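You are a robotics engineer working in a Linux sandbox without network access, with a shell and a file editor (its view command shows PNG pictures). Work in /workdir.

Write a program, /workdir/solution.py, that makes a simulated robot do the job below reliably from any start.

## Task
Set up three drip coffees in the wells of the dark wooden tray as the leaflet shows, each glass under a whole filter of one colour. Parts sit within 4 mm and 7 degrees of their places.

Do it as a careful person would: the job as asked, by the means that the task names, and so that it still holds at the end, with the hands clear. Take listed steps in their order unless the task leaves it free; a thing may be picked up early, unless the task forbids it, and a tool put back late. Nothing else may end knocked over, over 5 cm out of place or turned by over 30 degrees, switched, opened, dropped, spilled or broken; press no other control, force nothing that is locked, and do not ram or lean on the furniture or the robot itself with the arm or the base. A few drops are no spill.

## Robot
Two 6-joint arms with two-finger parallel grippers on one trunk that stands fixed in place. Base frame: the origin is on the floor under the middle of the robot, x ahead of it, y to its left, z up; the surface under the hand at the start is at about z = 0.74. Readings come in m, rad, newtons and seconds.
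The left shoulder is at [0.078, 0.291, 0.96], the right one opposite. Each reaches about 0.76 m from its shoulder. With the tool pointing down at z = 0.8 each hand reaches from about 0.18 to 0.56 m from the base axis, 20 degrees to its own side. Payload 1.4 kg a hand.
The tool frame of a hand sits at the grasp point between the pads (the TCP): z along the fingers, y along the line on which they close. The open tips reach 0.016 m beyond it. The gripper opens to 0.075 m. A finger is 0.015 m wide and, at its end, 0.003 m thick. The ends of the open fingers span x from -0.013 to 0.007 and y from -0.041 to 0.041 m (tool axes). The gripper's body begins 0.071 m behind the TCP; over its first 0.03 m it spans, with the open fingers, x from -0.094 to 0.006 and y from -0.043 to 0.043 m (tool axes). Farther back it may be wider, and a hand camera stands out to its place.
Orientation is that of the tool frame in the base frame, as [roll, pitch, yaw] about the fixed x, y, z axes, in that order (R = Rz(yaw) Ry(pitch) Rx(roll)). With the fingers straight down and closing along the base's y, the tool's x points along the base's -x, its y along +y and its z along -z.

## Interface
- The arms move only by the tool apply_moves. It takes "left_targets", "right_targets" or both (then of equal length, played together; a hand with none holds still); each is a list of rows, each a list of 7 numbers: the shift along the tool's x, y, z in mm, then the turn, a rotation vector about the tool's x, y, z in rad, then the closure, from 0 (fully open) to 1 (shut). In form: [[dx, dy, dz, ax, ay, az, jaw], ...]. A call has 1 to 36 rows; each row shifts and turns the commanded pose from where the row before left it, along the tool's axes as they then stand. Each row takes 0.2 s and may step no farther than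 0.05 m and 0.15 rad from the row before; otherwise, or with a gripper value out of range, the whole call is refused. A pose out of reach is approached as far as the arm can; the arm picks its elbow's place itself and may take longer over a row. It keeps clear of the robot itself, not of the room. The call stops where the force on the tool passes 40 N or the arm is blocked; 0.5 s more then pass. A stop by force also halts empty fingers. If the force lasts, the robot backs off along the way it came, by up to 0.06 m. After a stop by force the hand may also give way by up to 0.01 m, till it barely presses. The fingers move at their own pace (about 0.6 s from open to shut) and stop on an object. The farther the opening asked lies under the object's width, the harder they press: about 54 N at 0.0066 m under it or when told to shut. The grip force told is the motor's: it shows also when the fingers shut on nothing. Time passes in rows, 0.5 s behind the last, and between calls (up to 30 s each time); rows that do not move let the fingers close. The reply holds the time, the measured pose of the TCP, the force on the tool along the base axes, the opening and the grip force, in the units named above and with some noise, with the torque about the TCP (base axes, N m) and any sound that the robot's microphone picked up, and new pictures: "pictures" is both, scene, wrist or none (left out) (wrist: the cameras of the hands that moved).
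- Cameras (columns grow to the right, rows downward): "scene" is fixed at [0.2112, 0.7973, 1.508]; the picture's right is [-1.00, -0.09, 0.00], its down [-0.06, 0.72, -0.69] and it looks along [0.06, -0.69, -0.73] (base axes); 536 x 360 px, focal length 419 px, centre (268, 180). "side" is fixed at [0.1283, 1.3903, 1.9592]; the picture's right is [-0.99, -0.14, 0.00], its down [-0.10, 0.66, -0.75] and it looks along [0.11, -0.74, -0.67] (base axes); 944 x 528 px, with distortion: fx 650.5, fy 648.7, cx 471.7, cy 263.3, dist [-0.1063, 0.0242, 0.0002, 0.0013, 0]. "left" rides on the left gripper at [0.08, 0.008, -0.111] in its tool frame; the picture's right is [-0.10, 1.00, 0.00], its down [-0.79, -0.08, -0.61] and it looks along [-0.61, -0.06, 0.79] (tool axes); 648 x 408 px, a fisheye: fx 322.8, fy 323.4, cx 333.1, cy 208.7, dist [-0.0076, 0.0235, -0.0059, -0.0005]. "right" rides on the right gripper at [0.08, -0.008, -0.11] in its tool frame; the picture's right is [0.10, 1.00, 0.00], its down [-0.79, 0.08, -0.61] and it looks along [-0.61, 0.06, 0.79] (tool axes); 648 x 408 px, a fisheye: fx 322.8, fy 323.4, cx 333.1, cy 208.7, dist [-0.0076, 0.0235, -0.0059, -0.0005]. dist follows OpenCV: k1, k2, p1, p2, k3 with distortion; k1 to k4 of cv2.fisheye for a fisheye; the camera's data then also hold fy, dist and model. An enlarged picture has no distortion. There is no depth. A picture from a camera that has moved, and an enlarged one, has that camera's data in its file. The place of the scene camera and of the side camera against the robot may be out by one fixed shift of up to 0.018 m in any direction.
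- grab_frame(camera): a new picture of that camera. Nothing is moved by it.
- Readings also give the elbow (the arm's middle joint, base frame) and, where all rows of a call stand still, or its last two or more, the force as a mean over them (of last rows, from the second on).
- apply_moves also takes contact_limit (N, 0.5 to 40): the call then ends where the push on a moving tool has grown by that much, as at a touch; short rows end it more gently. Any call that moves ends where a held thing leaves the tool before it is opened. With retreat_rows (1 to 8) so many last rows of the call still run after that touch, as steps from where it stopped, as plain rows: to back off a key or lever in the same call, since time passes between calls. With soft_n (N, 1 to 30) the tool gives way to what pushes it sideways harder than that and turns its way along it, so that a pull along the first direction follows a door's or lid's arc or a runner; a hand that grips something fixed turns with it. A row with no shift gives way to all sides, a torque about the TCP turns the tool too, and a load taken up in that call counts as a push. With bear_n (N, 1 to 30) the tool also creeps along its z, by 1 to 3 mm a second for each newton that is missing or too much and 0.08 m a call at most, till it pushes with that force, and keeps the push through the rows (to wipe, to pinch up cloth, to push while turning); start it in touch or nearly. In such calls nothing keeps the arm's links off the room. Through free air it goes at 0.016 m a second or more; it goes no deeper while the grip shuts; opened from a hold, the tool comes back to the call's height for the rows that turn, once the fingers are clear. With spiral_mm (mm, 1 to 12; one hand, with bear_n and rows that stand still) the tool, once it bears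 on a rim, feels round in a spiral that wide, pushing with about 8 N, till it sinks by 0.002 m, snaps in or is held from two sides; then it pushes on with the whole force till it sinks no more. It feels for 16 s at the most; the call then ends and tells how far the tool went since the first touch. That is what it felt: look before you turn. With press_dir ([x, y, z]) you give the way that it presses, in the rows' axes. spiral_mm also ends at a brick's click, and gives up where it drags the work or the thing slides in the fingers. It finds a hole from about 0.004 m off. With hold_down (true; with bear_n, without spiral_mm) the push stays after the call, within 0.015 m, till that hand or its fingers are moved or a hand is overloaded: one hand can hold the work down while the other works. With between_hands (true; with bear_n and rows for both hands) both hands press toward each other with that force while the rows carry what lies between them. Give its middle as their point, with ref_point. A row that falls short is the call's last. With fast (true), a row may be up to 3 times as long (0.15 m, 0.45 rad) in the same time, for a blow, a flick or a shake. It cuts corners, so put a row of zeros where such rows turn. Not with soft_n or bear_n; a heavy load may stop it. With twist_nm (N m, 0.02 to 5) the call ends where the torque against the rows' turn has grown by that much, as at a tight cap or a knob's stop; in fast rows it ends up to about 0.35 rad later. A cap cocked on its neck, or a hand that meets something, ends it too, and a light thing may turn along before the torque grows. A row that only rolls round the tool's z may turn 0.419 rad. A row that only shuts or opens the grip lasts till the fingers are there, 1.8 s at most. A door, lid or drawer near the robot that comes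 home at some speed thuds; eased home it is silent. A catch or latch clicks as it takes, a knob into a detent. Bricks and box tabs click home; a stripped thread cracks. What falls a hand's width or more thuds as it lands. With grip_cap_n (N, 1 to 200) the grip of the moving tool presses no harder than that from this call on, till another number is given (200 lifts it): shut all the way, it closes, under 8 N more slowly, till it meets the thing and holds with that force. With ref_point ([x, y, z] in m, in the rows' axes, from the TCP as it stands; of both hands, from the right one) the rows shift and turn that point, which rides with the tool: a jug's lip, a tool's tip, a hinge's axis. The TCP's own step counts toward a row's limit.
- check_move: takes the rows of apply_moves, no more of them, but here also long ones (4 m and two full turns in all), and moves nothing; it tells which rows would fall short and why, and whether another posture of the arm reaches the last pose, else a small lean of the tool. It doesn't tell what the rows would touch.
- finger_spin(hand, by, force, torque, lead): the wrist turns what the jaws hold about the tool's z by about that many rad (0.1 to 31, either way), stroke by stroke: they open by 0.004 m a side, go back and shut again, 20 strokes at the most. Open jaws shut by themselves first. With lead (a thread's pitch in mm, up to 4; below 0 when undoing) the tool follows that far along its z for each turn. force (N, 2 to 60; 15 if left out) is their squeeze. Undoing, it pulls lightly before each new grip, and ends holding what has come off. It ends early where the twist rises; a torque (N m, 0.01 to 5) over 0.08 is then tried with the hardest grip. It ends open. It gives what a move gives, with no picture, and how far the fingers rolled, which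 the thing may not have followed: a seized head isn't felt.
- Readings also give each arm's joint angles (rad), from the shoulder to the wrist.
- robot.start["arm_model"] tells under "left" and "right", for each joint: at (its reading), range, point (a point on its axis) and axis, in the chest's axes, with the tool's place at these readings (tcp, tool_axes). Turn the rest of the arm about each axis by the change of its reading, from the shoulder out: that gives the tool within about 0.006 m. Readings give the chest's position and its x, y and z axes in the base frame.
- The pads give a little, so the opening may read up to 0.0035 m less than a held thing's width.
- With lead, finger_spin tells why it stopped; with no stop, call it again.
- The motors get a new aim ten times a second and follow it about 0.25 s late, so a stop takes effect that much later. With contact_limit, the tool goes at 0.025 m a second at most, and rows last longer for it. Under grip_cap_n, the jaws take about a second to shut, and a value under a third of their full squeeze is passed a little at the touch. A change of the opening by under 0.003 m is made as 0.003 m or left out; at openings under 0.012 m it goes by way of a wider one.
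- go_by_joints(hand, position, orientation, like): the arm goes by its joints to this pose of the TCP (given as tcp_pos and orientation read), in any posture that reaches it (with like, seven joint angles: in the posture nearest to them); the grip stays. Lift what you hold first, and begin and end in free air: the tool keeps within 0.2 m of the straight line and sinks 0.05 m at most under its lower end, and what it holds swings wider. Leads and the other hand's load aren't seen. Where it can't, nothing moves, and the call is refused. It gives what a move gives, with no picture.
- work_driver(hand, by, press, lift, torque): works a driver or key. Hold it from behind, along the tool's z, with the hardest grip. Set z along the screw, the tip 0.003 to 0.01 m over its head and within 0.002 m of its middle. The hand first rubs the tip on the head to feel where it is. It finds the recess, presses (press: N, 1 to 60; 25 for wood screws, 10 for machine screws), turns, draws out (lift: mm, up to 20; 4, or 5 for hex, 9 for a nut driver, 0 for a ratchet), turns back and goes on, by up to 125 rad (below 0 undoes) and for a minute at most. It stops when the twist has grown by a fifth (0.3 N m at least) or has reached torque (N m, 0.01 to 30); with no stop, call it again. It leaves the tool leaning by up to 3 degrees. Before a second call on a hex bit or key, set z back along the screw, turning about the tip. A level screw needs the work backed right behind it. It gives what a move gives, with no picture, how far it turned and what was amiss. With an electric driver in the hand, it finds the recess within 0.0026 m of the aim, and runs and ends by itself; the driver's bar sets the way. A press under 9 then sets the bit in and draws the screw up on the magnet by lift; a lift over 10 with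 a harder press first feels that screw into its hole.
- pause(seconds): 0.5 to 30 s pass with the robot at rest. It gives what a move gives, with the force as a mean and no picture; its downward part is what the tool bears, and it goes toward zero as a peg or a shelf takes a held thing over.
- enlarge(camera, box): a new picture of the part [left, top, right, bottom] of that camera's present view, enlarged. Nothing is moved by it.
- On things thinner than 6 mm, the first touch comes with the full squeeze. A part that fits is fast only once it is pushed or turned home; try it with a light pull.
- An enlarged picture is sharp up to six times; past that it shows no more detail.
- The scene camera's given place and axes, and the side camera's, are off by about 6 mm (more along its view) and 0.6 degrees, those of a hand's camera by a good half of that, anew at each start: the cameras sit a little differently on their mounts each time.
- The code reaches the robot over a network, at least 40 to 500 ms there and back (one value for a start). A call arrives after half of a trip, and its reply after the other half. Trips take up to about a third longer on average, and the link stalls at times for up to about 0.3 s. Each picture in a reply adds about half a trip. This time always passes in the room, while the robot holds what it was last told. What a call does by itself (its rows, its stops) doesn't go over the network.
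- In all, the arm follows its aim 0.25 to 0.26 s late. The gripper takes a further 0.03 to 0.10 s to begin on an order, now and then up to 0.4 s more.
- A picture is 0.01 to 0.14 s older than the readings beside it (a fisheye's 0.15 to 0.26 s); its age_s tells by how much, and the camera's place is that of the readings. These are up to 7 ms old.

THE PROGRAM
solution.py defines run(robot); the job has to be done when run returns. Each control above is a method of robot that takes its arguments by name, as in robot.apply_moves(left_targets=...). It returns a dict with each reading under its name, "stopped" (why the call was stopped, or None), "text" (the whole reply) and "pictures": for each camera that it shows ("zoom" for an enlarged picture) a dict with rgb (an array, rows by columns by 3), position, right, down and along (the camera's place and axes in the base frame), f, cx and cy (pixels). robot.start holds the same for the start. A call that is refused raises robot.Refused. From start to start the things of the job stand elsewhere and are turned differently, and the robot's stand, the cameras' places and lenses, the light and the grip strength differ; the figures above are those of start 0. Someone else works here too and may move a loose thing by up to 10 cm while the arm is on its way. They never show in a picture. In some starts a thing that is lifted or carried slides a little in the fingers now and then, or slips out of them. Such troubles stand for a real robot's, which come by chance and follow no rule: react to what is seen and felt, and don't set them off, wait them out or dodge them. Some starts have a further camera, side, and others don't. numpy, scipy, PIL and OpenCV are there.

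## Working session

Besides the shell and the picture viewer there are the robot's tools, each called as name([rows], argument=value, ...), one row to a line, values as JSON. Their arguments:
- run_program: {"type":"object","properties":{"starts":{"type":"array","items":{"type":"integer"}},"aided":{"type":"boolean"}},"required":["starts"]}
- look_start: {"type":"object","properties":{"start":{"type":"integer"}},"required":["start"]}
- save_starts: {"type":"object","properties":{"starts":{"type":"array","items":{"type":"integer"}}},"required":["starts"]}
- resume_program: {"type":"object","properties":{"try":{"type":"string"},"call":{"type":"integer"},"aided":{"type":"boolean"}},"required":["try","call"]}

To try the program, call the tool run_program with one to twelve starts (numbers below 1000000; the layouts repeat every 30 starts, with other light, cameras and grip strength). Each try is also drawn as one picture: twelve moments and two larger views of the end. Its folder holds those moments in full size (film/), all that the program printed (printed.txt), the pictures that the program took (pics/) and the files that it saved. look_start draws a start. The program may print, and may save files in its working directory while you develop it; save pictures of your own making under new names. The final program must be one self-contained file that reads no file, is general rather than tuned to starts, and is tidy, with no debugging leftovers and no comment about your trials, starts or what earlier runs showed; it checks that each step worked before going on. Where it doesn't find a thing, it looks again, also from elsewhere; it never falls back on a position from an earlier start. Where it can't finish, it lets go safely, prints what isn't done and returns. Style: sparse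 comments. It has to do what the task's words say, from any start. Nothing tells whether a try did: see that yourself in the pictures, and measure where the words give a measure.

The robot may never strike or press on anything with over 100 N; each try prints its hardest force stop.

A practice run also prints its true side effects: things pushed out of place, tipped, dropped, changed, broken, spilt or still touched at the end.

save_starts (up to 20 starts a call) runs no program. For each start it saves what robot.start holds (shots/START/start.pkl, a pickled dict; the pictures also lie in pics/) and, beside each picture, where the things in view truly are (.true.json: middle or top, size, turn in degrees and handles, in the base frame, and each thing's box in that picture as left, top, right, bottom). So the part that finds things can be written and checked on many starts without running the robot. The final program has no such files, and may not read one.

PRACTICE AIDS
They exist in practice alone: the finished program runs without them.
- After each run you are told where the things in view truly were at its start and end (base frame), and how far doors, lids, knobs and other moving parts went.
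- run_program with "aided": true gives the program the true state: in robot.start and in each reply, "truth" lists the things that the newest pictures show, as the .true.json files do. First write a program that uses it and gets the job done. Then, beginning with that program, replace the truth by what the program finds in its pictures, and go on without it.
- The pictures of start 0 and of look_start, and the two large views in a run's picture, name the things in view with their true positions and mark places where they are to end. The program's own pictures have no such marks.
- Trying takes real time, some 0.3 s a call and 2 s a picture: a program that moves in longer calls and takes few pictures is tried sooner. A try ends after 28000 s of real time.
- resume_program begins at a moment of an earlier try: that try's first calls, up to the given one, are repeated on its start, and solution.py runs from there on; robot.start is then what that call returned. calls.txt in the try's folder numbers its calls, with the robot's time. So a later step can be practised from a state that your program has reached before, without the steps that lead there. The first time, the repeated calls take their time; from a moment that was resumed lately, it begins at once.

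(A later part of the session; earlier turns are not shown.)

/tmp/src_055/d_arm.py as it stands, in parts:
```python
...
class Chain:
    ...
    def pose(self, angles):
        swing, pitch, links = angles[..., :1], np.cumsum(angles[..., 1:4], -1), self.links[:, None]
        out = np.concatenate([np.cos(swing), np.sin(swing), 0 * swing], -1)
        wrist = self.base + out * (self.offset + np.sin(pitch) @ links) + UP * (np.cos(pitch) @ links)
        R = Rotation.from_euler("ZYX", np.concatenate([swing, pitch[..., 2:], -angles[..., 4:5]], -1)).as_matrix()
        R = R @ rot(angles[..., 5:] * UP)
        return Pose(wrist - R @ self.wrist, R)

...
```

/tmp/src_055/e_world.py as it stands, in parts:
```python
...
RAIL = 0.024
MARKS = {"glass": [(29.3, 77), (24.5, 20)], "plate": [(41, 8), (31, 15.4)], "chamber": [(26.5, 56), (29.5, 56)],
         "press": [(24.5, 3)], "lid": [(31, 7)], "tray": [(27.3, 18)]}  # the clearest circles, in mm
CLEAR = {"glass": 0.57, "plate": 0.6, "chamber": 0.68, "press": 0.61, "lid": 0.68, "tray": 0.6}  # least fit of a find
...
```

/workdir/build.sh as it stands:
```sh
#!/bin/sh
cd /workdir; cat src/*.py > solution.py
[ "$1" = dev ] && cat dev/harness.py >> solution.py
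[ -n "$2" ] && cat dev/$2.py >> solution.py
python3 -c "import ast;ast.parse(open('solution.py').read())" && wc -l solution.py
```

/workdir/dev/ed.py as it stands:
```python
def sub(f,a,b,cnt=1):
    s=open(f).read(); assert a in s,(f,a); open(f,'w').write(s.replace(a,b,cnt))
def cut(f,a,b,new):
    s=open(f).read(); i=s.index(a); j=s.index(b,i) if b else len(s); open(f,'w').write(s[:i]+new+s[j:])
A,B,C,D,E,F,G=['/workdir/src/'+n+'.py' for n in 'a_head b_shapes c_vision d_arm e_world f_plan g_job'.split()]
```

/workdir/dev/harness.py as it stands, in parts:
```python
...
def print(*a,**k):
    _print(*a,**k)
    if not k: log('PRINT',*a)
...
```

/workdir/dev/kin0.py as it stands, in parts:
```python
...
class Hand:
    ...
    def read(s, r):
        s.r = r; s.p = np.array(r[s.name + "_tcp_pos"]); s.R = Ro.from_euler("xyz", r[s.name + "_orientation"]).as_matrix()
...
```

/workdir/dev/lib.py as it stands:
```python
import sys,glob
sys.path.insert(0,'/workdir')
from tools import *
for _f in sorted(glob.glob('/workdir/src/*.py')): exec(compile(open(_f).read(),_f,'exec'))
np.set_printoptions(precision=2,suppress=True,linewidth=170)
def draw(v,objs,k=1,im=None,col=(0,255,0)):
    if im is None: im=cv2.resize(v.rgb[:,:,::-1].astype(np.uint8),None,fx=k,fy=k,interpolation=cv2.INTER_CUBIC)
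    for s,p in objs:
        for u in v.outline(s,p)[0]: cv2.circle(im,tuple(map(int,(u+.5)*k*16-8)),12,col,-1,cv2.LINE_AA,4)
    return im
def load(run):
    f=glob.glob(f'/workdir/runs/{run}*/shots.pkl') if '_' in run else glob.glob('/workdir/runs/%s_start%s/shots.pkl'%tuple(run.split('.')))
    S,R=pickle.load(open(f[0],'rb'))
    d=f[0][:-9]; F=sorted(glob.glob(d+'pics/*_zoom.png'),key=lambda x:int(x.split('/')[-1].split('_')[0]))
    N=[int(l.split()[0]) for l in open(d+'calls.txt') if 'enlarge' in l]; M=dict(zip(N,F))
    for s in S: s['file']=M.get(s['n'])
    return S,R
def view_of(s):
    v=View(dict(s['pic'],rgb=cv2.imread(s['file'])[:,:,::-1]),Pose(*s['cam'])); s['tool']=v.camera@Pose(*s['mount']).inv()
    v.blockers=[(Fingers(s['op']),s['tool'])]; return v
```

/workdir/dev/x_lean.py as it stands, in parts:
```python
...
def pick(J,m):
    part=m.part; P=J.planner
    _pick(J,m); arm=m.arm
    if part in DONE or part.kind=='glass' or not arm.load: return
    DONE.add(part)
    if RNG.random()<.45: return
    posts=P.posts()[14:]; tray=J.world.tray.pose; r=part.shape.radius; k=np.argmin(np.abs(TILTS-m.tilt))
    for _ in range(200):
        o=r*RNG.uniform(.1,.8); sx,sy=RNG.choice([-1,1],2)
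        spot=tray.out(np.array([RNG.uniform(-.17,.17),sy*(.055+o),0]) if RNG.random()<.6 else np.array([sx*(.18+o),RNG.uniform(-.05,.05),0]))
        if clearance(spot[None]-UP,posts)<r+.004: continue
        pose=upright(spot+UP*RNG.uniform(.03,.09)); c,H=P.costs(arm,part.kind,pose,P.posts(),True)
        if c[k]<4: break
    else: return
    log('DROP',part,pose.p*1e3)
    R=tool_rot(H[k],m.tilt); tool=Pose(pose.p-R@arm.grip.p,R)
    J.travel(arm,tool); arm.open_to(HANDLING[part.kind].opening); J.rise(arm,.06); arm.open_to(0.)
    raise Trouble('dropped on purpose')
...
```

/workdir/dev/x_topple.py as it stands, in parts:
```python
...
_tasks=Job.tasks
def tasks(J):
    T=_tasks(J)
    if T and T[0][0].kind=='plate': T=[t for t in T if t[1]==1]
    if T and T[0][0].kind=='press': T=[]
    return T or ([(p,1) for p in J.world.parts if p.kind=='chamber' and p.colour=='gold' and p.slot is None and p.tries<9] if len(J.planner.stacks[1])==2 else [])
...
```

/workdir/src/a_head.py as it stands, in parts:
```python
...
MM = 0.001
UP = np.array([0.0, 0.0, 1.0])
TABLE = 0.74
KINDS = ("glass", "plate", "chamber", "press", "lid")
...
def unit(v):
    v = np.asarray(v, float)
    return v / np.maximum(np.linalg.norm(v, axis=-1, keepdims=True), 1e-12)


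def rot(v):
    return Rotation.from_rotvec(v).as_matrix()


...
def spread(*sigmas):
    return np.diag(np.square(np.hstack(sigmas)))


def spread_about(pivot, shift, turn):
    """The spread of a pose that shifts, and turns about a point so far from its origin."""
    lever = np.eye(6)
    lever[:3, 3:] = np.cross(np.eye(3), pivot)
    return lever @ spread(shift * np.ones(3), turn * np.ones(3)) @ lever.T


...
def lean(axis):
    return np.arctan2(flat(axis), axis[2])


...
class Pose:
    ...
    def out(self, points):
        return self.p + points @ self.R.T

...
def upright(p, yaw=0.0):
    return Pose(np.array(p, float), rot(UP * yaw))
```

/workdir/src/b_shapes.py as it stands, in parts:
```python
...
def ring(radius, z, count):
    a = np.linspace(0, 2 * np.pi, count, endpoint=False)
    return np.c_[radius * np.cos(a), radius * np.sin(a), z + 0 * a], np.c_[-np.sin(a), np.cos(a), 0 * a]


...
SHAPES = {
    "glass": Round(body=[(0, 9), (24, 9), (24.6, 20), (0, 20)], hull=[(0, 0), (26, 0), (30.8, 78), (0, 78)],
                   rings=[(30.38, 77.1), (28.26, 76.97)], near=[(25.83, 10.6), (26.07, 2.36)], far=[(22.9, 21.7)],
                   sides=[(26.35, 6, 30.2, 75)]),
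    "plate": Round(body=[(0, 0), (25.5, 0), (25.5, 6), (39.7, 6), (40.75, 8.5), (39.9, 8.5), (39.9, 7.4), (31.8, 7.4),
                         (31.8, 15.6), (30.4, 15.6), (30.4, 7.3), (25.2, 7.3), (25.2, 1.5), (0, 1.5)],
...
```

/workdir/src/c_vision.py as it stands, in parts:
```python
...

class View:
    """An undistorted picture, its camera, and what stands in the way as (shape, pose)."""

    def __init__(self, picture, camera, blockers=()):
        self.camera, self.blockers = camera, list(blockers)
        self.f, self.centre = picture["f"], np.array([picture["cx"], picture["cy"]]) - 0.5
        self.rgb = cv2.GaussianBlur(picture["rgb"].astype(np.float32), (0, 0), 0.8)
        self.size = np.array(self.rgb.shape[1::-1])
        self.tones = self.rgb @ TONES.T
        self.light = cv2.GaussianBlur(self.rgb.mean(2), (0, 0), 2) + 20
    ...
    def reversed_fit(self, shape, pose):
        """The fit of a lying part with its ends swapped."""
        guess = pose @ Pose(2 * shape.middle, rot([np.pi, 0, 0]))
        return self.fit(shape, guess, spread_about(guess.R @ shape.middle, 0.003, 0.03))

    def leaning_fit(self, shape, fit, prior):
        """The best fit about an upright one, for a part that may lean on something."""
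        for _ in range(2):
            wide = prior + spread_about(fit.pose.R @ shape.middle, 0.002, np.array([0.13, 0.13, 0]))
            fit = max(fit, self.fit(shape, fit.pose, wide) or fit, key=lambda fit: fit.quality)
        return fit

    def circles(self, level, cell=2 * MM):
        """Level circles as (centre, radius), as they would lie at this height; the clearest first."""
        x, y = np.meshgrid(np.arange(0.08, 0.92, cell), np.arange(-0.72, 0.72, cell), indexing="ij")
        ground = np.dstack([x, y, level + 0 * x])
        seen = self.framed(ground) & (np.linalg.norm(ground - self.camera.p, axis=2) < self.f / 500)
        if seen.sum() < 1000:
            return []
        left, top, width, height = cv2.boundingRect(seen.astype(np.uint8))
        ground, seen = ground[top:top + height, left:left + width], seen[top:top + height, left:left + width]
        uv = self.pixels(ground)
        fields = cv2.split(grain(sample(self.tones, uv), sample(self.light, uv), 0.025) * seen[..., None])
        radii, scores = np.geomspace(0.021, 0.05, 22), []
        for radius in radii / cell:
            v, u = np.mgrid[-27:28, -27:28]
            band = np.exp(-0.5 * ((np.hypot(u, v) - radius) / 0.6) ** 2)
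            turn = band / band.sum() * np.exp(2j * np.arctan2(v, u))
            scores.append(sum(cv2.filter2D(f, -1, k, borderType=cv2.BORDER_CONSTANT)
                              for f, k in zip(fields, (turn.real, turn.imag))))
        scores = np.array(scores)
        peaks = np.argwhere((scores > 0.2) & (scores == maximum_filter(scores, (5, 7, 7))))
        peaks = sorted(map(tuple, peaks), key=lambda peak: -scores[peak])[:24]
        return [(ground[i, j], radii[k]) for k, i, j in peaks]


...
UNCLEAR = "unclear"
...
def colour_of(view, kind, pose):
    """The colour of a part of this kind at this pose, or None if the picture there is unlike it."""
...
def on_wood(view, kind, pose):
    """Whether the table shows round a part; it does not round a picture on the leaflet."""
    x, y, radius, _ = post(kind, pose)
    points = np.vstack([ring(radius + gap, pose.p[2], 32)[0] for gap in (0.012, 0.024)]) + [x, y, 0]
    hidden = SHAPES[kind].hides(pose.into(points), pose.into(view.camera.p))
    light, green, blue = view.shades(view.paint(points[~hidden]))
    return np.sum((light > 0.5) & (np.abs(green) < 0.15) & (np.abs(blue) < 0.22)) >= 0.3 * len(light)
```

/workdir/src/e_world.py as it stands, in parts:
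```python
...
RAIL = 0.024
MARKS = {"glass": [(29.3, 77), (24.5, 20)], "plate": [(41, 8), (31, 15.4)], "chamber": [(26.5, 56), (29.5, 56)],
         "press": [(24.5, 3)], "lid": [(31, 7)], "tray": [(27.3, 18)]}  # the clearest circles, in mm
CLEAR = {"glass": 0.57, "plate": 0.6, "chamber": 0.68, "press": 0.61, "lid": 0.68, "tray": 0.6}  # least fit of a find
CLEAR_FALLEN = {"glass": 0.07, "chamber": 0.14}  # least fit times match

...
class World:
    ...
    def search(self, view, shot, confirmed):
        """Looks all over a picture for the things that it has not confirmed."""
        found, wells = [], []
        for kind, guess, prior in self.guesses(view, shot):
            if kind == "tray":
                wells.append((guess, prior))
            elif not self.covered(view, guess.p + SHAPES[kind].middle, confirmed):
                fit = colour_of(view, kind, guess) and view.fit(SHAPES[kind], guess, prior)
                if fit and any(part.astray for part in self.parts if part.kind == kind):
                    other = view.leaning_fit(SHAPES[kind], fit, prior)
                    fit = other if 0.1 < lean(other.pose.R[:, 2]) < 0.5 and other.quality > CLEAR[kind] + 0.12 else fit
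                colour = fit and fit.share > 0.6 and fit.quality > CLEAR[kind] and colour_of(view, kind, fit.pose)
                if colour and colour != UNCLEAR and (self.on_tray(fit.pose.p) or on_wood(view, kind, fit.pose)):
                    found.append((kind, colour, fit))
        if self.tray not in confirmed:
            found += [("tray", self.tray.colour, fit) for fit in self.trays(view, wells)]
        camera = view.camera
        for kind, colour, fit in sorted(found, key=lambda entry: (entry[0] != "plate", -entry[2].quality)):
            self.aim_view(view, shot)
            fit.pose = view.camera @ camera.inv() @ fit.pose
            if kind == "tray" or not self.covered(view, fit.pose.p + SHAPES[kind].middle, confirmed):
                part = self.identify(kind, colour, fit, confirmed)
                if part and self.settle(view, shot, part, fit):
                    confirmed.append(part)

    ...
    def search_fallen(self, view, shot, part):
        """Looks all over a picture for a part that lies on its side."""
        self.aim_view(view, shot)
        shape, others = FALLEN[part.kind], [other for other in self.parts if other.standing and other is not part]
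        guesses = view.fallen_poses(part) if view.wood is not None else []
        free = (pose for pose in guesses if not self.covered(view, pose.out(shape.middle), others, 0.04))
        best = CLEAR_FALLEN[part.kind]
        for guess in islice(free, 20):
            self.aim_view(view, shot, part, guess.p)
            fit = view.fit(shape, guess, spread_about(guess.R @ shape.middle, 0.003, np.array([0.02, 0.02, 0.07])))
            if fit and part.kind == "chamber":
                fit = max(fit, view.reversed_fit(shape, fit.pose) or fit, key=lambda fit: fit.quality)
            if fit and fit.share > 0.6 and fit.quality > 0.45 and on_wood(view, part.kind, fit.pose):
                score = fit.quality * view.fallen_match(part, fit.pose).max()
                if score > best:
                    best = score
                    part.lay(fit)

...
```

```bash
cd /workdir/dev && python3 - <<'X'
from ed import *
cut(C,'    def leaning_fit','    def circles','''    def leaning_fit(self, kind, guess, prior):
        """The best fit about an upright guess for a part that leans on something."""
        shape, rim = SHAPES[kind], UP * MARKS[kind][0][1] * MM

        def fit_about(pose):
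            return self.fit(shape, pose, prior + spread_about(pose.R @ shape.middle, 0.002, np.array([0.11, 0.11, 0])))

        slants = [np.eye(3), *rot(ring(1.0, 0.0, 6)[1] * 0.42)]
        fit = clearest(fit_about(Pose(guess.p + rim - R @ rim, R)) for R in slants)
        fit = fit and clearest([fit, fit_about(fit.pose)])
        return fit if fit and 0.1 < lean(fit.pose.R[:, 2]) < 0.7 and fit.quality > CLEAR[kind] + 0.12 else None

''')
sub(C,'''class View:
''','''def clearest(fits):
    return max((fit for fit in fits if fit and fit.share > 0.6), key=lambda fit: fit.quality, default=None)


class View:
''')
sub(E,'''                    other = view.leaning_fit(SHAPES[kind], fit, prior)
                    fit = other if 0.1 < lean(other.pose.R[:, 2]) < 0.5 and other.quality > CLEAR[kind] + 0.12 else fit
''','''                    leaning = view.leaning_fit(kind, guess, prior)
                    fit = leaning if leaning and leaning.quality > fit.quality + 0.04 else fit
''')
sub(E,'''                fit = max(fit, view.reversed_fit(shape, fit.pose) or fit, key=lambda fit: fit.quality)
''','''                fit = clearest([fit, view.reversed_fit(shape, fit.pose)])
''')
s=open(E).read(); a=s.index('MARKS = {'); b=s.index('CLEAR_FALLEN = '); blk=s[a:b]; open(E,'w').write(s[:a]+s[b:])
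sub(C,'TONES = ',blk+'TONES = ')
X
cat > t_lean3.py <<'E'
from lib import *
import multiprocessing as mp, time, collections
cv2.setNumThreads(1)
def one(a):
    run,i=a; S,_=load(run); s=S[i]; v=view_of(s); v.blockers.append((Stand,upright([0,0,0]))); eye=v.camera.p; out=[]
    if v.wood is None: return []
    C=v.circles(TABLE+.02)
    for kind in KINDS:
      K=[q for q in s['parts'] if q[0] not in('tray',kind) or q[5] is not None]; sh=SHAPES[kind]; T=[t for t in s['truth'] if t['name'].endswith(kind)]; best={}
      for centre,radius in C:
        for r,z in np.array(MARKS[kind])*MM:
            p=eye+(centre-eye)*r/radius-UP*z
            if not(-.02<p[2]-TABLE<.02+RAIL and lean(eye-p)<1.2): continue
            if any(np.linalg.norm(np.cross(q[2]+SHAPES[q[0]].middle-eye,unit(p+sh.middle-eye)))<.022 for q in K): continue
            sight=(p-eye)*.03; prior=block_diag(np.outer(sight,sight)+spread([.0015]*3),spread([.022]*3))
            f=colour_of(v,kind,upright(p)) and v.fit(sh,upright(p),prior)
            if not f: continue
            g=v.leaning_fit(kind,upright(p),prior); g=g if g and g.quality>f.quality+.04 else f
            c=g.share>.6 and g.quality>CLEAR[kind] and colour_of(v,kind,g.pose)
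            if not c or c==UNCLEAR or not on_wood(v,kind,g.pose): continue
            m=g.pose.out(sh.middle); d=[np.linalg.norm(np.cross(t['centre']-eye,unit(m-eye))) for t in T]; k=int(np.argmin(d)) if d and min(d)<.025 else -1
            if k not in best or best[k][0]<g.quality: best[k]=(g.quality,g is not f,f.quality,np.degrees(lean(g.pose.R[:,2])))
      out+=[(kind,k>=0,b[1],run,i,b) for k,b in best.items()]
    return out
if __name__=='__main__':
    J=[(run,i) for run in sys.argv[2:] for i,s in list(enumerate(load(run)[0]))[30::int(sys.argv[1])] if s['pic']['f']<600 and s['file']]
    with mp.Pool(2) as P: R=sum(P.map(one,J),[])
    print(len(J),sorted(collections.Counter(r[:3] for r in R).items()))
    for r in R:
        if r[2]: print(r[0],r[1],r[3],r[4],'q%.2f up%.2f l%.0f'%(r[5][0],r[5][2],r[5][3]))
E
time python3 t_lean3.py 1 054.1313 054.1312 054.1268
```

```text
50 [(('chamber', True, False), 16), (('glass', True, False), 6), (('lid', True, False), 23), (('plate', False, True), 3), (('plate', True, False), 18), (('press', True, False), 18)]
plate False 054.1313 37 q0.80 up0.40 l25
plate False 054.1313 114 q0.79 up0.42 l23
plate False 054.1268 44 q0.73 up0.36 l29
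real	8m59.511s
user	16m50.329s
sys	0m1.124s
```

```bash
cd /workdir && sed -i "s/if RNG.random()<.45: return/if RNG.random()<(.25 if part.kind in('press','chamber') else .8): return/" dev/x_lean.py && ./build.sh dev x_lean
```

```text
1994 solution.py
```

run_program(starts=[1317,1318,1319,1321], aided=true)

```text
start 1317: the program ran to its end; ended at 2458 s after 1298 calls; force stops 0; side effects: none; picture: runs/058_start1317/film.png
truly, at the start (base frame, m): coffee tray middle [0.38, -0.1, 0.749], turned -90.0 degrees; coffee glass middle [0.221, 0.068, 0.779], turned 59.0 degrees; red filter plate middle [0.374, 0.224, 0.772], turned -86.0 degrees; red filter chamber middle [0.439, -0.371, 0.768], turned 65.0 degrees; red filter press middle [0.5, -0.04, 0.756], turned -173.0 degrees; red filter lid middle [0.356, -0.585, 0.754], turned 11.0 degrees; coffee glass middle [0.462, 0.431, 0.779], turned -173.0 degrees; gold filter plate middle [0.494, 0.232, 0.772], turned -86.0 degrees; gold filter chamber middle [0.56, -0.509, 0.768], turned 87.0 degrees; gold filter press middle [0.248, -0.275, 0.756], turned 81.0 degrees; gold filter lid middle [0.262, -0.586, 0.754], turned 160.0 degrees; coffee glass middle [0.501, 0.047, 0.779], turned 165.0 degrees; blue filter plate middle [0.254, 0.216, 0.772], turned -86.0 degrees; blue filter chamber middle [0.336, -0.333, 0.768], turned -97.0 degrees; blue filter press middle [0.282, -0.154, 0.756], turned -1.0 degrees; blue filter lid middle [0.523, -0.251, 0.754], turned -53.0 degrees
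truly, at the end (base frame, m): coffee tray middle [0.38, -0.1, 0.749], turned -90.0 degrees; coffee glass middle [0.381, -0.215, 0.79], turned 76.0 degrees; red filter plate middle [0.378, 0.015, 0.831], turned -114.0 degrees; red filter chamber middle [0.379, 0.015, 0.859], turned 137.0 degrees; red filter press middle [0.38, 0.016, 0.869], turned -110.0 degrees; red filter lid middle [0.38, 0.016, 0.895], turned -142.0 degrees; coffee glass middle [0.379, 0.015, 0.79], turned 138.0 degrees; gold filter plate middle [0.38, -0.099, 0.831], turned -129.0 degrees; gold filter chamber middle [0.379, -0.1, 0.859], turned 56.0 degrees; gold filter press middle [0.379, -0.1, 0.869], turned 5.0 degrees; gold filter lid middle [0.379, -0.099, 0.895], turned -111.0 degrees; coffee glass middle [0.379, -0.1, 0.79], turned 120.0 degrees; blue filter plate middle [0.38, -0.217, 0.831], turned -163.0 degrees; blue filter chamber middle [0.38, -0.216, 0.859], turned -84.0 degrees; blue filter press middle [0.38, -0.215, 0.869], turned 3.0 degrees; blue filter lid middle [0.379, -0.215, 0.895], turned -113.0 degrees
Trouble: dropped on purpose
Trouble: the right arm stopped: stopped in row 6 (right hand): the held thing left the tool; the commanded pose is now the measured one
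Trouble: dropped on purpose
Trouble: dropped on purpose
Trouble: dropped on purpose
Trouble: dropped on purpose
Trouble: dropped on purpose
The three coffees are set up.
VERDICT ok worst 2.0
calls 1297 sim 2457.1 real 1604

start 1318: the program ran to its end; ended at 1759 s after 1286 calls; force stops 0; side effects: none; picture: runs/058_start1318/film.png
truly, at the start (base frame, m): coffee tray middle [0.519, 0.082, 0.749], turned -115.0 degrees; coffee glass middle [0.354, 0.324, 0.779], turned 116.0 degrees; red filter plate middle [0.463, 0.472, 0.772], turned -83.0 degrees; red filter chamber middle [0.62, -0.418, 0.768], turned -131.0 degrees; red filter press middle [0.435, -0.17, 0.756], turned -69.0 degrees; red filter lid middle [0.392, -0.275, 0.754], turned -77.0 degrees; coffee glass middle [0.5, 0.366, 0.779], turned -75.0 degrees; gold filter plate middle [0.582, 0.487, 0.772], turned -83.0 degrees; gold filter chamber middle [0.302, -0.249, 0.768], turned -84.0 degrees; gold filter press middle [0.305, 0.063, 0.756], turned -172.0 degrees; gold filter lid middle [0.551, -0.171, 0.754], turned 60.0 degrees; coffee glass middle [0.618, 0.376, 0.779], turned 135.0 degrees; blue filter plate middle [0.344, 0.458, 0.772], turned -83.0 degrees; blue filter chamber middle [0.484, -0.445, 0.768], turned -63.0 degrees; blue filter press middle [0.34, 0.168, 0.756], turned -8.0 degrees; blue filter lid middle [0.711, -0.304, 0.754], turned 176.0 degrees
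truly, at the end (base frame, m): coffee tray middle [0.519, 0.082, 0.749], turned -115.0 degrees; coffee glass middle [0.52, 0.082, 0.79], turned 87.0 degrees; red filter plate middle [0.567, 0.186, 0.831], turned -120.0 degrees; red filter chamber middle [0.567, 0.187, 0.859], turned -99.0 degrees; red filter press middle [0.566, 0.187, 0.869], turned -31.0 degrees; red filter lid middle [0.566, 0.187, 0.895], turned -11.0 degrees; coffee glass middle [0.568, 0.185, 0.79], turned -96.0 degrees; gold filter plate middle [0.52, 0.082, 0.831], turned -125.0 degrees; gold filter chamber middle [0.519, 0.082, 0.859], turned -42.0 degrees; gold filter press middle [0.519, 0.083, 0.869], turned -142.0 degrees; gold filter lid middle [0.519, 0.082, 0.895], turned 85.0 degrees; coffee glass middle [0.471, -0.024, 0.79], turned 89.0 degrees; blue filter plate middle [0.471, -0.023, 0.831], turned -151.0 degrees; blue filter chamber middle [0.47, -0.023, 0.859], turned -43.0 degrees; blue filter press middle [0.469, -0.023, 0.869], turned -60.0 degrees; blue filter lid middle [0.471, -0.023, 0.895], turned 174.0 degrees
Trouble: dropped on purpose
Trouble: dropped on purpose
Trouble: dropped on purpose
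Trouble: dropped on purpose
Trouble: dropped on purpose
The three coffees are set up.
VERDICT ok worst 1.9
calls 1285 sim 1758.4 real 1248

start 1319: the program ran to its end; ended at 1523 s after 1067 calls; force stops 0; side effects: none; picture: runs/058_start1319/film.png
truly, at the start (base frame, m): coffee tray middle [0.364, 0.124, 0.749], turned -93.0 degrees; coffee glass middle [0.529, 0.239, 0.779], turned 0.0 degrees; red filter plate middle [0.402, 0.518, 0.772], turned -86.0 degrees; red filter chamber middle [0.324, -0.358, 0.768], turned -27.0 degrees; red filter press middle [0.224, 0.064, 0.756], turned 85.0 degrees; red filter lid middle [0.286, -0.222, 0.754], turned -45.0 degrees; coffee glass middle [0.241, 0.264, 0.779], turned 172.0 degrees; gold filter plate middle [0.522, 0.527, 0.772], turned -86.0 degrees; gold filter chamber middle [0.212, -0.114, 0.768], turned -85.0 degrees; gold filter press middle [0.528, 0.006, 0.756], turned -114.0 degrees; gold filter lid middle [0.507, -0.382, 0.754], turned -61.0 degrees; coffee glass middle [0.499, 0.096, 0.779], turned 116.0 degrees; blue filter plate middle [0.283, 0.509, 0.772], turned -86.0 degrees; blue filter chamber middle [0.476, -0.087, 0.768], turned -92.0 degrees; blue filter press middle [0.263, 0.357, 0.756], turned -83.0 degrees; blue filter lid middle [0.431, -0.252, 0.754], turned 26.0 degrees
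truly, at the end (base frame, m): coffee tray middle [0.364, 0.124, 0.749], turned -93.0 degrees; coffee glass middle [0.365, 0.124, 0.79], turned -34.0 degrees; red filter plate middle [0.369, 0.24, 0.831], turned -128.0 degrees; red filter chamber middle [0.368, 0.239, 0.859], turned 80.0 degrees; red filter press middle [0.369, 0.239, 0.869], turned 129.0 degrees; red filter lid middle [0.368, 0.24, 0.895], turned 11.0 degrees; coffee glass middle [0.358, 0.009, 0.79], turned 102.0 degrees; gold filter plate middle [0.365, 0.124, 0.831], turned -141.0 degrees; gold filter chamber middle [0.365, 0.124, 0.859], turned 173.0 degrees; gold filter press middle [0.365, 0.123, 0.869], turned -78.0 degrees; gold filter lid middle [0.364, 0.125, 0.895], turned 4.0 degrees; coffee glass middle [0.369, 0.24, 0.79], turned 108.0 degrees; blue filter plate middle [0.358, 0.008, 0.831], turned -172.0 degrees; blue filter chamber middle [0.358, 0.009, 0.859], turned -83.0 degrees; blue filter press middle [0.358, 0.009, 0.869], turned 100.0 degrees; blue filter lid middle [0.358, 0.009, 0.895], turned 41.0 degrees
Trouble: dropped on purpose
Trouble: dropped on purpose
Trouble: dropped on purpose
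Trouble: dropped on purpose
Trouble: dropped on purpose
The three coffees are set up.
VERDICT ok worst 2.3
calls 1066 sim 1522.4 real 1080

start 1321: the program ran to its end; ended at 1480 s after 1145 calls; force stops 0; side effects: none; picture: runs/058_start1321/film.png
truly, at the start (base frame, m): coffee tray middle [0.413, -0.046, 0.749], turned -91.0 degrees; coffee glass middle [0.332, 0.237, 0.779], turned 64.0 degrees; red filter plate middle [0.451, 0.421, 0.772], turned -92.0 degrees; red filter chamber middle [0.582, -0.238, 0.768], turned 79.0 degrees; red filter press middle [0.575, 0.008, 0.756], turned -167.0 degrees; red filter lid middle [0.286, -0.486, 0.754], turned 41.0 degrees; coffee glass middle [0.553, 0.287, 0.779], turned -23.0 degrees; gold filter plate middle [0.571, 0.416, 0.772], turned -92.0 degrees; gold filter chamber middle [0.533, -0.111, 0.768], turned -95.0 degrees; gold filter press middle [0.305, -0.114, 0.756], turned -24.0 degrees; gold filter lid middle [0.409, -0.305, 0.754], turned -71.0 degrees; coffee glass middle [0.585, 0.12, 0.779], turned 141.0 degrees; blue filter plate middle [0.331, 0.426, 0.772], turned -92.0 degrees; blue filter chamber middle [0.533, -0.352, 0.768], turned 79.0 degrees; blue filter press middle [0.282, -0.004, 0.756], turned -176.0 degrees; blue filter lid middle [0.409, -0.425, 0.754], turned -105.0 degrees
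truly, at the end (base frame, m): coffee tray middle [0.413, -0.046, 0.749], turned -91.0 degrees; coffee glass middle [0.414, 0.069, 0.79], turned 44.0 degrees; red filter plate middle [0.414, 0.07, 0.831], turned -142.0 degrees; red filter chamber middle [0.415, 0.07, 0.859], turned 103.0 degrees; red filter press middle [0.416, 0.07, 0.869], turned -81.0 degrees; red filter lid middle [0.415, 0.07, 0.895], turned 149.0 degrees; coffee glass middle [0.413, -0.045, 0.79], turned -62.0 degrees; gold filter plate middle [0.413, -0.047, 0.831], turned -148.0 degrees; gold filter chamber middle [0.413, -0.047, 0.859], turned -56.0 degrees; gold filter press middle [0.414, -0.046, 0.869], turned 101.0 degrees; gold filter lid middle [0.414, -0.046, 0.895], turned 90.0 degrees; coffee glass middle [0.413, -0.162, 0.79], turned 108.0 degrees; blue filter plate middle [0.412, -0.162, 0.831], turned 178.0 degrees; blue filter chamber middle [0.412, -0.163, 0.859], turned -46.0 degrees; blue filter press middle [0.411, -0.163, 0.869], turned 140.0 degrees; blue filter lid middle [0.412, -0.162, 0.895], turned -64.0 degrees
Trouble: dropped on purpose
Trouble: dropped on purpose
Trouble: the left arm stopped: stopped in row 5 (left hand): the held thing left the tool; the commanded pose is now the measured one
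Trouble: dropped on purpose
Trouble: dropped on purpose
Trouble: dropped on purpose
The three coffees are set up.
VERDICT ok worst 2.3
calls 1144 sim 1480.0 real 1080
```

```bash
cd /workdir && python3 - <<'X'
s=open('dev/x_topple.py').read(); a=s.index("    T=_tasks(J)\n"); s=s[:a]+"    T=_tasks(J); return [] if T and T[0][0].kind!='glass' else T\nJob.tasks=tasks\n"; open('dev/x_topple.py','w').write(s)
X
./build.sh dev x_topple
```

```text
1990 solution.py
```

run_program(starts=[1322,1323,1324], aided=true)

```text
start 1322: the program ran to its end; ended at 1566 s after 958 calls; force stops 2, the hardest at 46 N; side effects: dc glass0 is still touched; picture: runs/059_start1322/film.png
truly, at the start (base frame, m): coffee tray middle [0.43, -0.05, 0.749], turned -90.0 degrees; coffee glass middle [0.544, 0.249, 0.779], turned -2.0 degrees; red filter plate middle [0.445, 0.382, 0.772], turned -105.0 degrees; red filter chamber middle [0.517, -0.298, 0.768], turned 87.0 degrees; red filter press middle [0.573, -0.09, 0.756], turned 165.0 degrees; red filter lid middle [0.62, -0.389, 0.754], turned 33.0 degrees; coffee glass middle [0.32, 0.208, 0.779], turned 60.0 degrees; gold filter plate middle [0.561, 0.351, 0.772], turned -105.0 degrees; gold filter chamber middle [0.278, -0.043, 0.768], turned -27.0 degrees; gold filter press middle [0.547, -0.197, 0.756], turned -41.0 degrees; gold filter lid middle [0.316, -0.181, 0.754], turned -14.0 degrees; coffee glass middle [0.534, 0.066, 0.779], turned 96.0 degrees; blue filter plate middle [0.329, 0.413, 0.772], turned -105.0 degrees; blue filter chamber middle [0.375, -0.313, 0.768], turned 54.0 degrees; blue filter press middle [0.307, 0.092, 0.756], turned -136.0 degrees; blue filter lid middle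 [0.443, -0.454, 0.754], turned -112.0 degrees
truly, at the end (base frame, m): coffee tray middle [0.43, -0.05, 0.749], turned -90.0 degrees; coffee glass middle [0.318, 0.226, 0.771], turned 87.0 degrees; red filter plate middle [0.445, 0.382, 0.772], turned -105.0 degrees; red filter chamber middle [0.517, -0.298, 0.768], turned 87.0 degrees; red filter press middle [0.573, -0.09, 0.756], turned 165.0 degrees; red filter lid middle [0.62, -0.389, 0.754], turned 33.0 degrees; coffee glass middle [0.429, -0.05, 0.79], turned -173.0 degrees; gold filter plate middle [0.561, 0.351, 0.772], turned -105.0 degrees; gold filter chamber middle [0.278, -0.044, 0.768], turned -26.0 degrees; gold filter press middle [0.547, -0.197, 0.756], turned -41.0 degrees; gold filter lid middle [0.316, -0.181, 0.754], turned -14.0 degrees; coffee glass middle [0.43, 0.064, 0.79], turned 44.0 degrees; blue filter plate middle [0.329, 0.413, 0.772], turned -105.0 degrees; blue filter chamber middle [0.375, -0.313, 0.768], turned 54.0 degrees; blue filter press middle [0.307, 0.092, 0.756], turned -136.0 degrees; blue filter lid middle [0.443, -0.454, 0.754], turned -112.0 degrees
 it cannot go there
Trouble: the left arm stopped: it cannot go there
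Trouble: the left arm stopped: it cannot go there
Trouble: the left arm stopped: it cannot go there
Trouble: the left arm stopped: it cannot go there
Trouble: the left arm stopped: it cannot go there
Trouble: the left arm stopped: it cannot go there
Trouble: the left arm stopped: it cannot go there
Trouble: the left arm stopped: it cannot go there
Trouble: the left arm stopped: it cannot go there
Trouble: the left arm stopped: it cannot go there
Trouble: the left arm stopped: it cannot go there
Trouble: the left arm stopped: it cannot go there
Trouble: the left arm stopped: it cannot go there
Trouble: the left arm stopped: it cannot go there
Trouble: the left arm stopped: it cannot go there
Trouble: the left arm stopped: it cannot go there
Trouble: the left arm stopped: it cannot go there
Trouble: the left arm stopped: it cannot go there
Trouble: the left arm stopped: it cannot go there
Trouble: the left arm stopped: it cannot go there
Trouble: the left arm stopped: it cannot go there
Trouble: the left arm stopped: it cannot go there
Trouble: the left arm stopped: it cannot go there
Trouble: the left arm stopped: it cannot go there
Trouble: the left arm stopped: it cannot go there
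Trouble: the left arm stopped: it cannot go there
Trouble: the left arm stopped: it cannot go there
Trouble: the left arm stopped: it cannot go there
Trouble: the left arm stopped: it cannot go there
Trouble: the left arm stopped: it cannot go there
Trouble: the left arm stopped: it cannot go there
Trouble: the left arm stopped: it cannot go there
Trouble: the left arm stopped: it cannot go there
Trouble: the left arm stopped: it cannot go there
Trouble: the left arm stopped: it cannot go there
Trouble: the left arm stopped: it cannot go there
Trouble: the left arm stopped: it cannot go there
Trouble: the left arm stopped: it cannot go there
Trouble: the left arm stopped: it cannot go there
Trouble: the left arm stopped: it cannot go there
Trouble: the left arm stopped: it cannot go there
Trouble: the left arm stopped: it cannot go there
Trouble: the left arm stopped: it cannot go there
Not in place: clear glass, red plate, gold plate, blue plate, red chamber, gold chamber, blue chamber, red press, gold press, blue press, red lid, gold lid, blue lid
VERDICT ['red plate d317 t0 z0.764', 'red chamber d373 t0 z0.740', 'red press d211 t0 z0.740', 'red lid d492 t0 z0.740'] worst 586.8
calls 955 sim 1565.8 real 1239

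start 1323: the program ran to its end; ended at 1017 s after 663 calls; force stops 0; side effects: none; picture: runs/059_start1323/film.png
truly, at the start (base frame, m): coffee tray middle [0.523, -0.031, 0.749], turned -86.0 degrees; coffee glass middle [0.376, 0.156, 0.779], turned -75.0 degrees; red filter plate middle [0.514, 0.357, 0.772], turned -89.0 degrees; red filter chamber middle [0.544, -0.303, 0.768], turned 176.0 degrees; red filter press middle [0.682, -0.02, 0.756], turned -71.0 degrees; red filter lid middle [0.408, -0.433, 0.754], turned 102.0 degrees; coffee glass middle [0.639, 0.245, 0.779], turned 153.0 degrees; gold filter plate middle [0.634, 0.359, 0.772], turned -89.0 degrees; gold filter chamber middle [0.359, -0.292, 0.768], turned 88.0 degrees; gold filter press middle [0.376, -0.08, 0.756], turned -172.0 degrees; gold filter lid middle [0.793, -0.374, 0.754], turned -131.0 degrees; coffee glass middle [0.381, 0.057, 0.779], turned 68.0 degrees; blue filter plate middle [0.394, 0.355, 0.772], turned -89.0 degrees; blue filter chamber middle [0.505, -0.449, 0.768], turned -80.0 degrees; blue filter press middle [0.684, -0.143, 0.756], turned -118.0 degrees; blue filter lid middle [0.45, -0.295, 0.754], turned -77.0 degrees
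truly, at the end (base frame, m): coffee tray middle [0.523, -0.031, 0.749], turned -86.0 degrees; coffee glass middle [0.516, 0.083, 0.79], turned -142.0 degrees; red filter plate middle [0.514, 0.357, 0.772], turned -89.0 degrees; red filter chamber middle [0.544, -0.303, 0.768], turned 176.0 degrees; red filter press middle [0.453, 0.212, 0.757], turned -54.0 degrees; red filter lid middle [0.408, -0.433, 0.754], turned 102.0 degrees; coffee glass middle [0.531, -0.145, 0.79], turned -99.0 degrees; gold filter plate middle [0.634, 0.359, 0.772], turned -89.0 degrees; gold filter chamber middle [0.359, -0.292, 0.768], turned 88.0 degrees; gold filter press middle [0.376, -0.08, 0.756], turned -172.0 degrees; gold filter lid middle [0.793, -0.374, 0.754], turned -131.0 degrees; coffee glass middle [0.523, -0.031, 0.79], turned 112.0 degrees; blue filter plate middle [0.394, 0.355, 0.772], turned -89.0 degrees; blue filter chamber middle [0.505, -0.449, 0.768], turned -80.0 degrees; blue filter press middle [0.684, -0.143, 0.756], turned -118.0 degrees; blue filter lid middle [0.45, -0.295, 0.754], turned -77.0 degrees
Trouble: dropped on purpose
Trouble: dropped on purpose
Trouble: dropped on purpose
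solution.py:369: RuntimeWarning: Mean of empty slice.
  return uv, normal, np.c_[shift, np.cross(points - pose.p, shift)], shown.mean()
  ret = ret.dtype.type(ret / rcount)
Not in place: red plate, gold plate, blue plate, red chamber, gold chamber, blue chamber, red press, gold press, blue press, red lid, gold lid, blue lid
VERDICT ['red plate d273 t0 z0.764', 'red chamber d388 t0 z0.740', 'red press d142 t0 z0.740', 'red lid d528 t0 z0.740'] worst 527.7
calls 662 sim 1016.9 real 730

start 1324: the program ran to its end; ended at 1451 s after 670 calls; force stops 0; side effects: none; picture: runs/059_start1324/film.png
truly, at the start (base frame, m): coffee tray middle [0.525, -0.032, 0.749], turned -89.0 degrees; coffee glass middle [0.36, 0.237, 0.779], turned -52.0 degrees; red filter plate middle [0.515, 0.344, 0.772], turned -97.0 degrees; red filter chamber middle [0.656, -0.082, 0.768], turned -141.0 degrees; red filter press middle [0.371, -0.091, 0.756], turned -141.0 degrees; red filter lid middle [0.495, -0.446, 0.754], turned 109.0 degrees; coffee glass middle [0.524, 0.232, 0.779], turned -83.0 degrees; gold filter plate middle [0.634, 0.328, 0.772], turned -97.0 degrees; gold filter chamber middle [0.386, -0.405, 0.768], turned -143.0 degrees; gold filter press middle [0.419, -0.252, 0.756], turned -81.0 degrees; gold filter lid middle [0.695, -0.376, 0.754], turned -47.0 degrees; coffee glass middle [0.642, 0.122, 0.779], turned 14.0 degrees; blue filter plate middle [0.396, 0.359, 0.772], turned -97.0 degrees; blue filter chamber middle [0.443, -0.577, 0.768], turned -171.0 degrees; blue filter press middle [0.41, 0.104, 0.756], turned -72.0 degrees; blue filter lid middle [0.512, -0.278, 0.754], turned 138.0 degrees
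truly, at the end (base frame, m): coffee tray middle [0.525, -0.032, 0.749], turned -89.0 degrees; coffee glass middle [0.523, 0.082, 0.79], turned -5.0 degrees; red filter plate middle [0.515, 0.344, 0.772], turned -97.0 degrees; red filter chamber middle [0.656, -0.082, 0.768], turned -141.0 degrees; red filter press middle [0.371, -0.091, 0.756], turned -141.0 degrees; red filter lid middle [0.495, -0.446, 0.754], turned 109.0 degrees; coffee glass middle [0.542, 0.197, 0.769], turned 169.0 degrees; gold filter plate middle [0.634, 0.328, 0.772], turned -97.0 degrees; gold filter chamber middle [0.386, -0.405, 0.768], turned -143.0 degrees; gold filter press middle [0.419, -0.252, 0.756], turned -81.0 degrees; gold filter lid middle [0.695, -0.376, 0.754], turned -47.0 degrees; coffee glass middle [0.528, -0.147, 0.79], turned -66.0 degrees; blue filter plate middle [0.396, 0.359, 0.772], turned -97.0 degrees; blue filter chamber middle [0.443, -0.577, 0.768], turned -171.0 degrees; blue filter press middle [0.41, 0.104, 0.756], turned -72.0 degrees; blue filter lid middle [0.512, -0.278, 0.754], turned 138.0 degrees
Trouble: dropped on purpose
Trouble: dropped on purpose
Trouble: dropped on purpose
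Not in place: clear glass, red plate, gold plate, blue plate, red chamber, gold chamber, blue chamber, red press, gold press, blue press, red lid, gold lid, blue lid
VERDICT ['red plate d261 t0 z0.764', 'red chamber d212 t0 z0.740', 'red press d231 t0 z0.740', 'red lid d530 t0 z0.740'] worst 529.7
calls 669 sim 1450.3 real 1067
```

```bash
cd /workdir; wc -l src/*.py; ls runs | tail -20; cat dev/brief.sh; cat dev/x_topple.py
```

```text
  102 src/a_head.py
  186 src/b_shapes.py
  272 src/c_vision.py
  253 src/d_arm.py
  313 src/e_world.py
  299 src/f_plan.py
  443 src/g_job.py
 1868 total
054_start1299
054_start1301
054_start1312
054_start1313
055_start1301
056_start1311
056_start1314
056_start1315
056_start1316
057_start1317
057_start1318
057_start1319
057_start1320
058_start1317
058_start1318
058_start1319
058_start1321
059_start1322
059_start1323
059_start1324
#!/bin/sh
# brief.sh RUN START [from-line count]
grep -h -v "  look\|     fit\|     grip\|lower True" /workdir/runs/$1_start$2/log.txt | sed -e 's/array//g' -e 's/  */ /g' | cut -c1-${W:-160} | tail -n +${3:-1} | head -${4:-40}

# ---- practice only: knock parts over on purpose, to try the righting
_place=Job.place; DONE=set(); RNG=np.random.default_rng(int(time.time()))
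def place(J,m):
    part,arm=m.part,m.arm
    if part in DONE or part.kind!="glass" or part.toppled: return _place(J,m)
    DONE.add(part); posts=J.planner.posts()
    spots=J.planner.spots(.055,posts,[arm.tool.p],12) or J.planner.spots(.04,posts,[arm.tool.p],12)
    if not spots: return _place(J,m)
    for k in range(600):
        spot=spots[RNG.integers(len(spots))][0]; h=arm.chain.swing(spot)+RNG.uniform(-1.7,1.7); d=RNG.choice([-1,1])*RNG.uniform(.95,1.1)*(1.35 if part.kind=='chamber' else 1)
        R=tool_rot(h,m.tilt+d); tool=Pose(spot-R@arm.grip.out(part.shape.middle)+UP*(.055 if part.kind=='glass' else .075),R)
        if np.isfinite(hand_costs(arm,tool.p[None],R[None],.075,posts,posts,.03,.03,1.0)[0]): break
    else: return _place(J,m)
    log('DROP',part,spot,'%.1f %.1f'%(h,d))
    J.travel(arm,tool.raised(.04)); arm.straight(tool); arm.open_to(.075); J.rise(arm,.06); arm.open_to(0.)
    raise Trouble('dropped on purpose')
Job.place=place
_tasks=Job.tasks
def tasks(J):
    T=_tasks(J); return [] if T and T[0][0].kind!='glass' else T
Job.tasks=tasks
```

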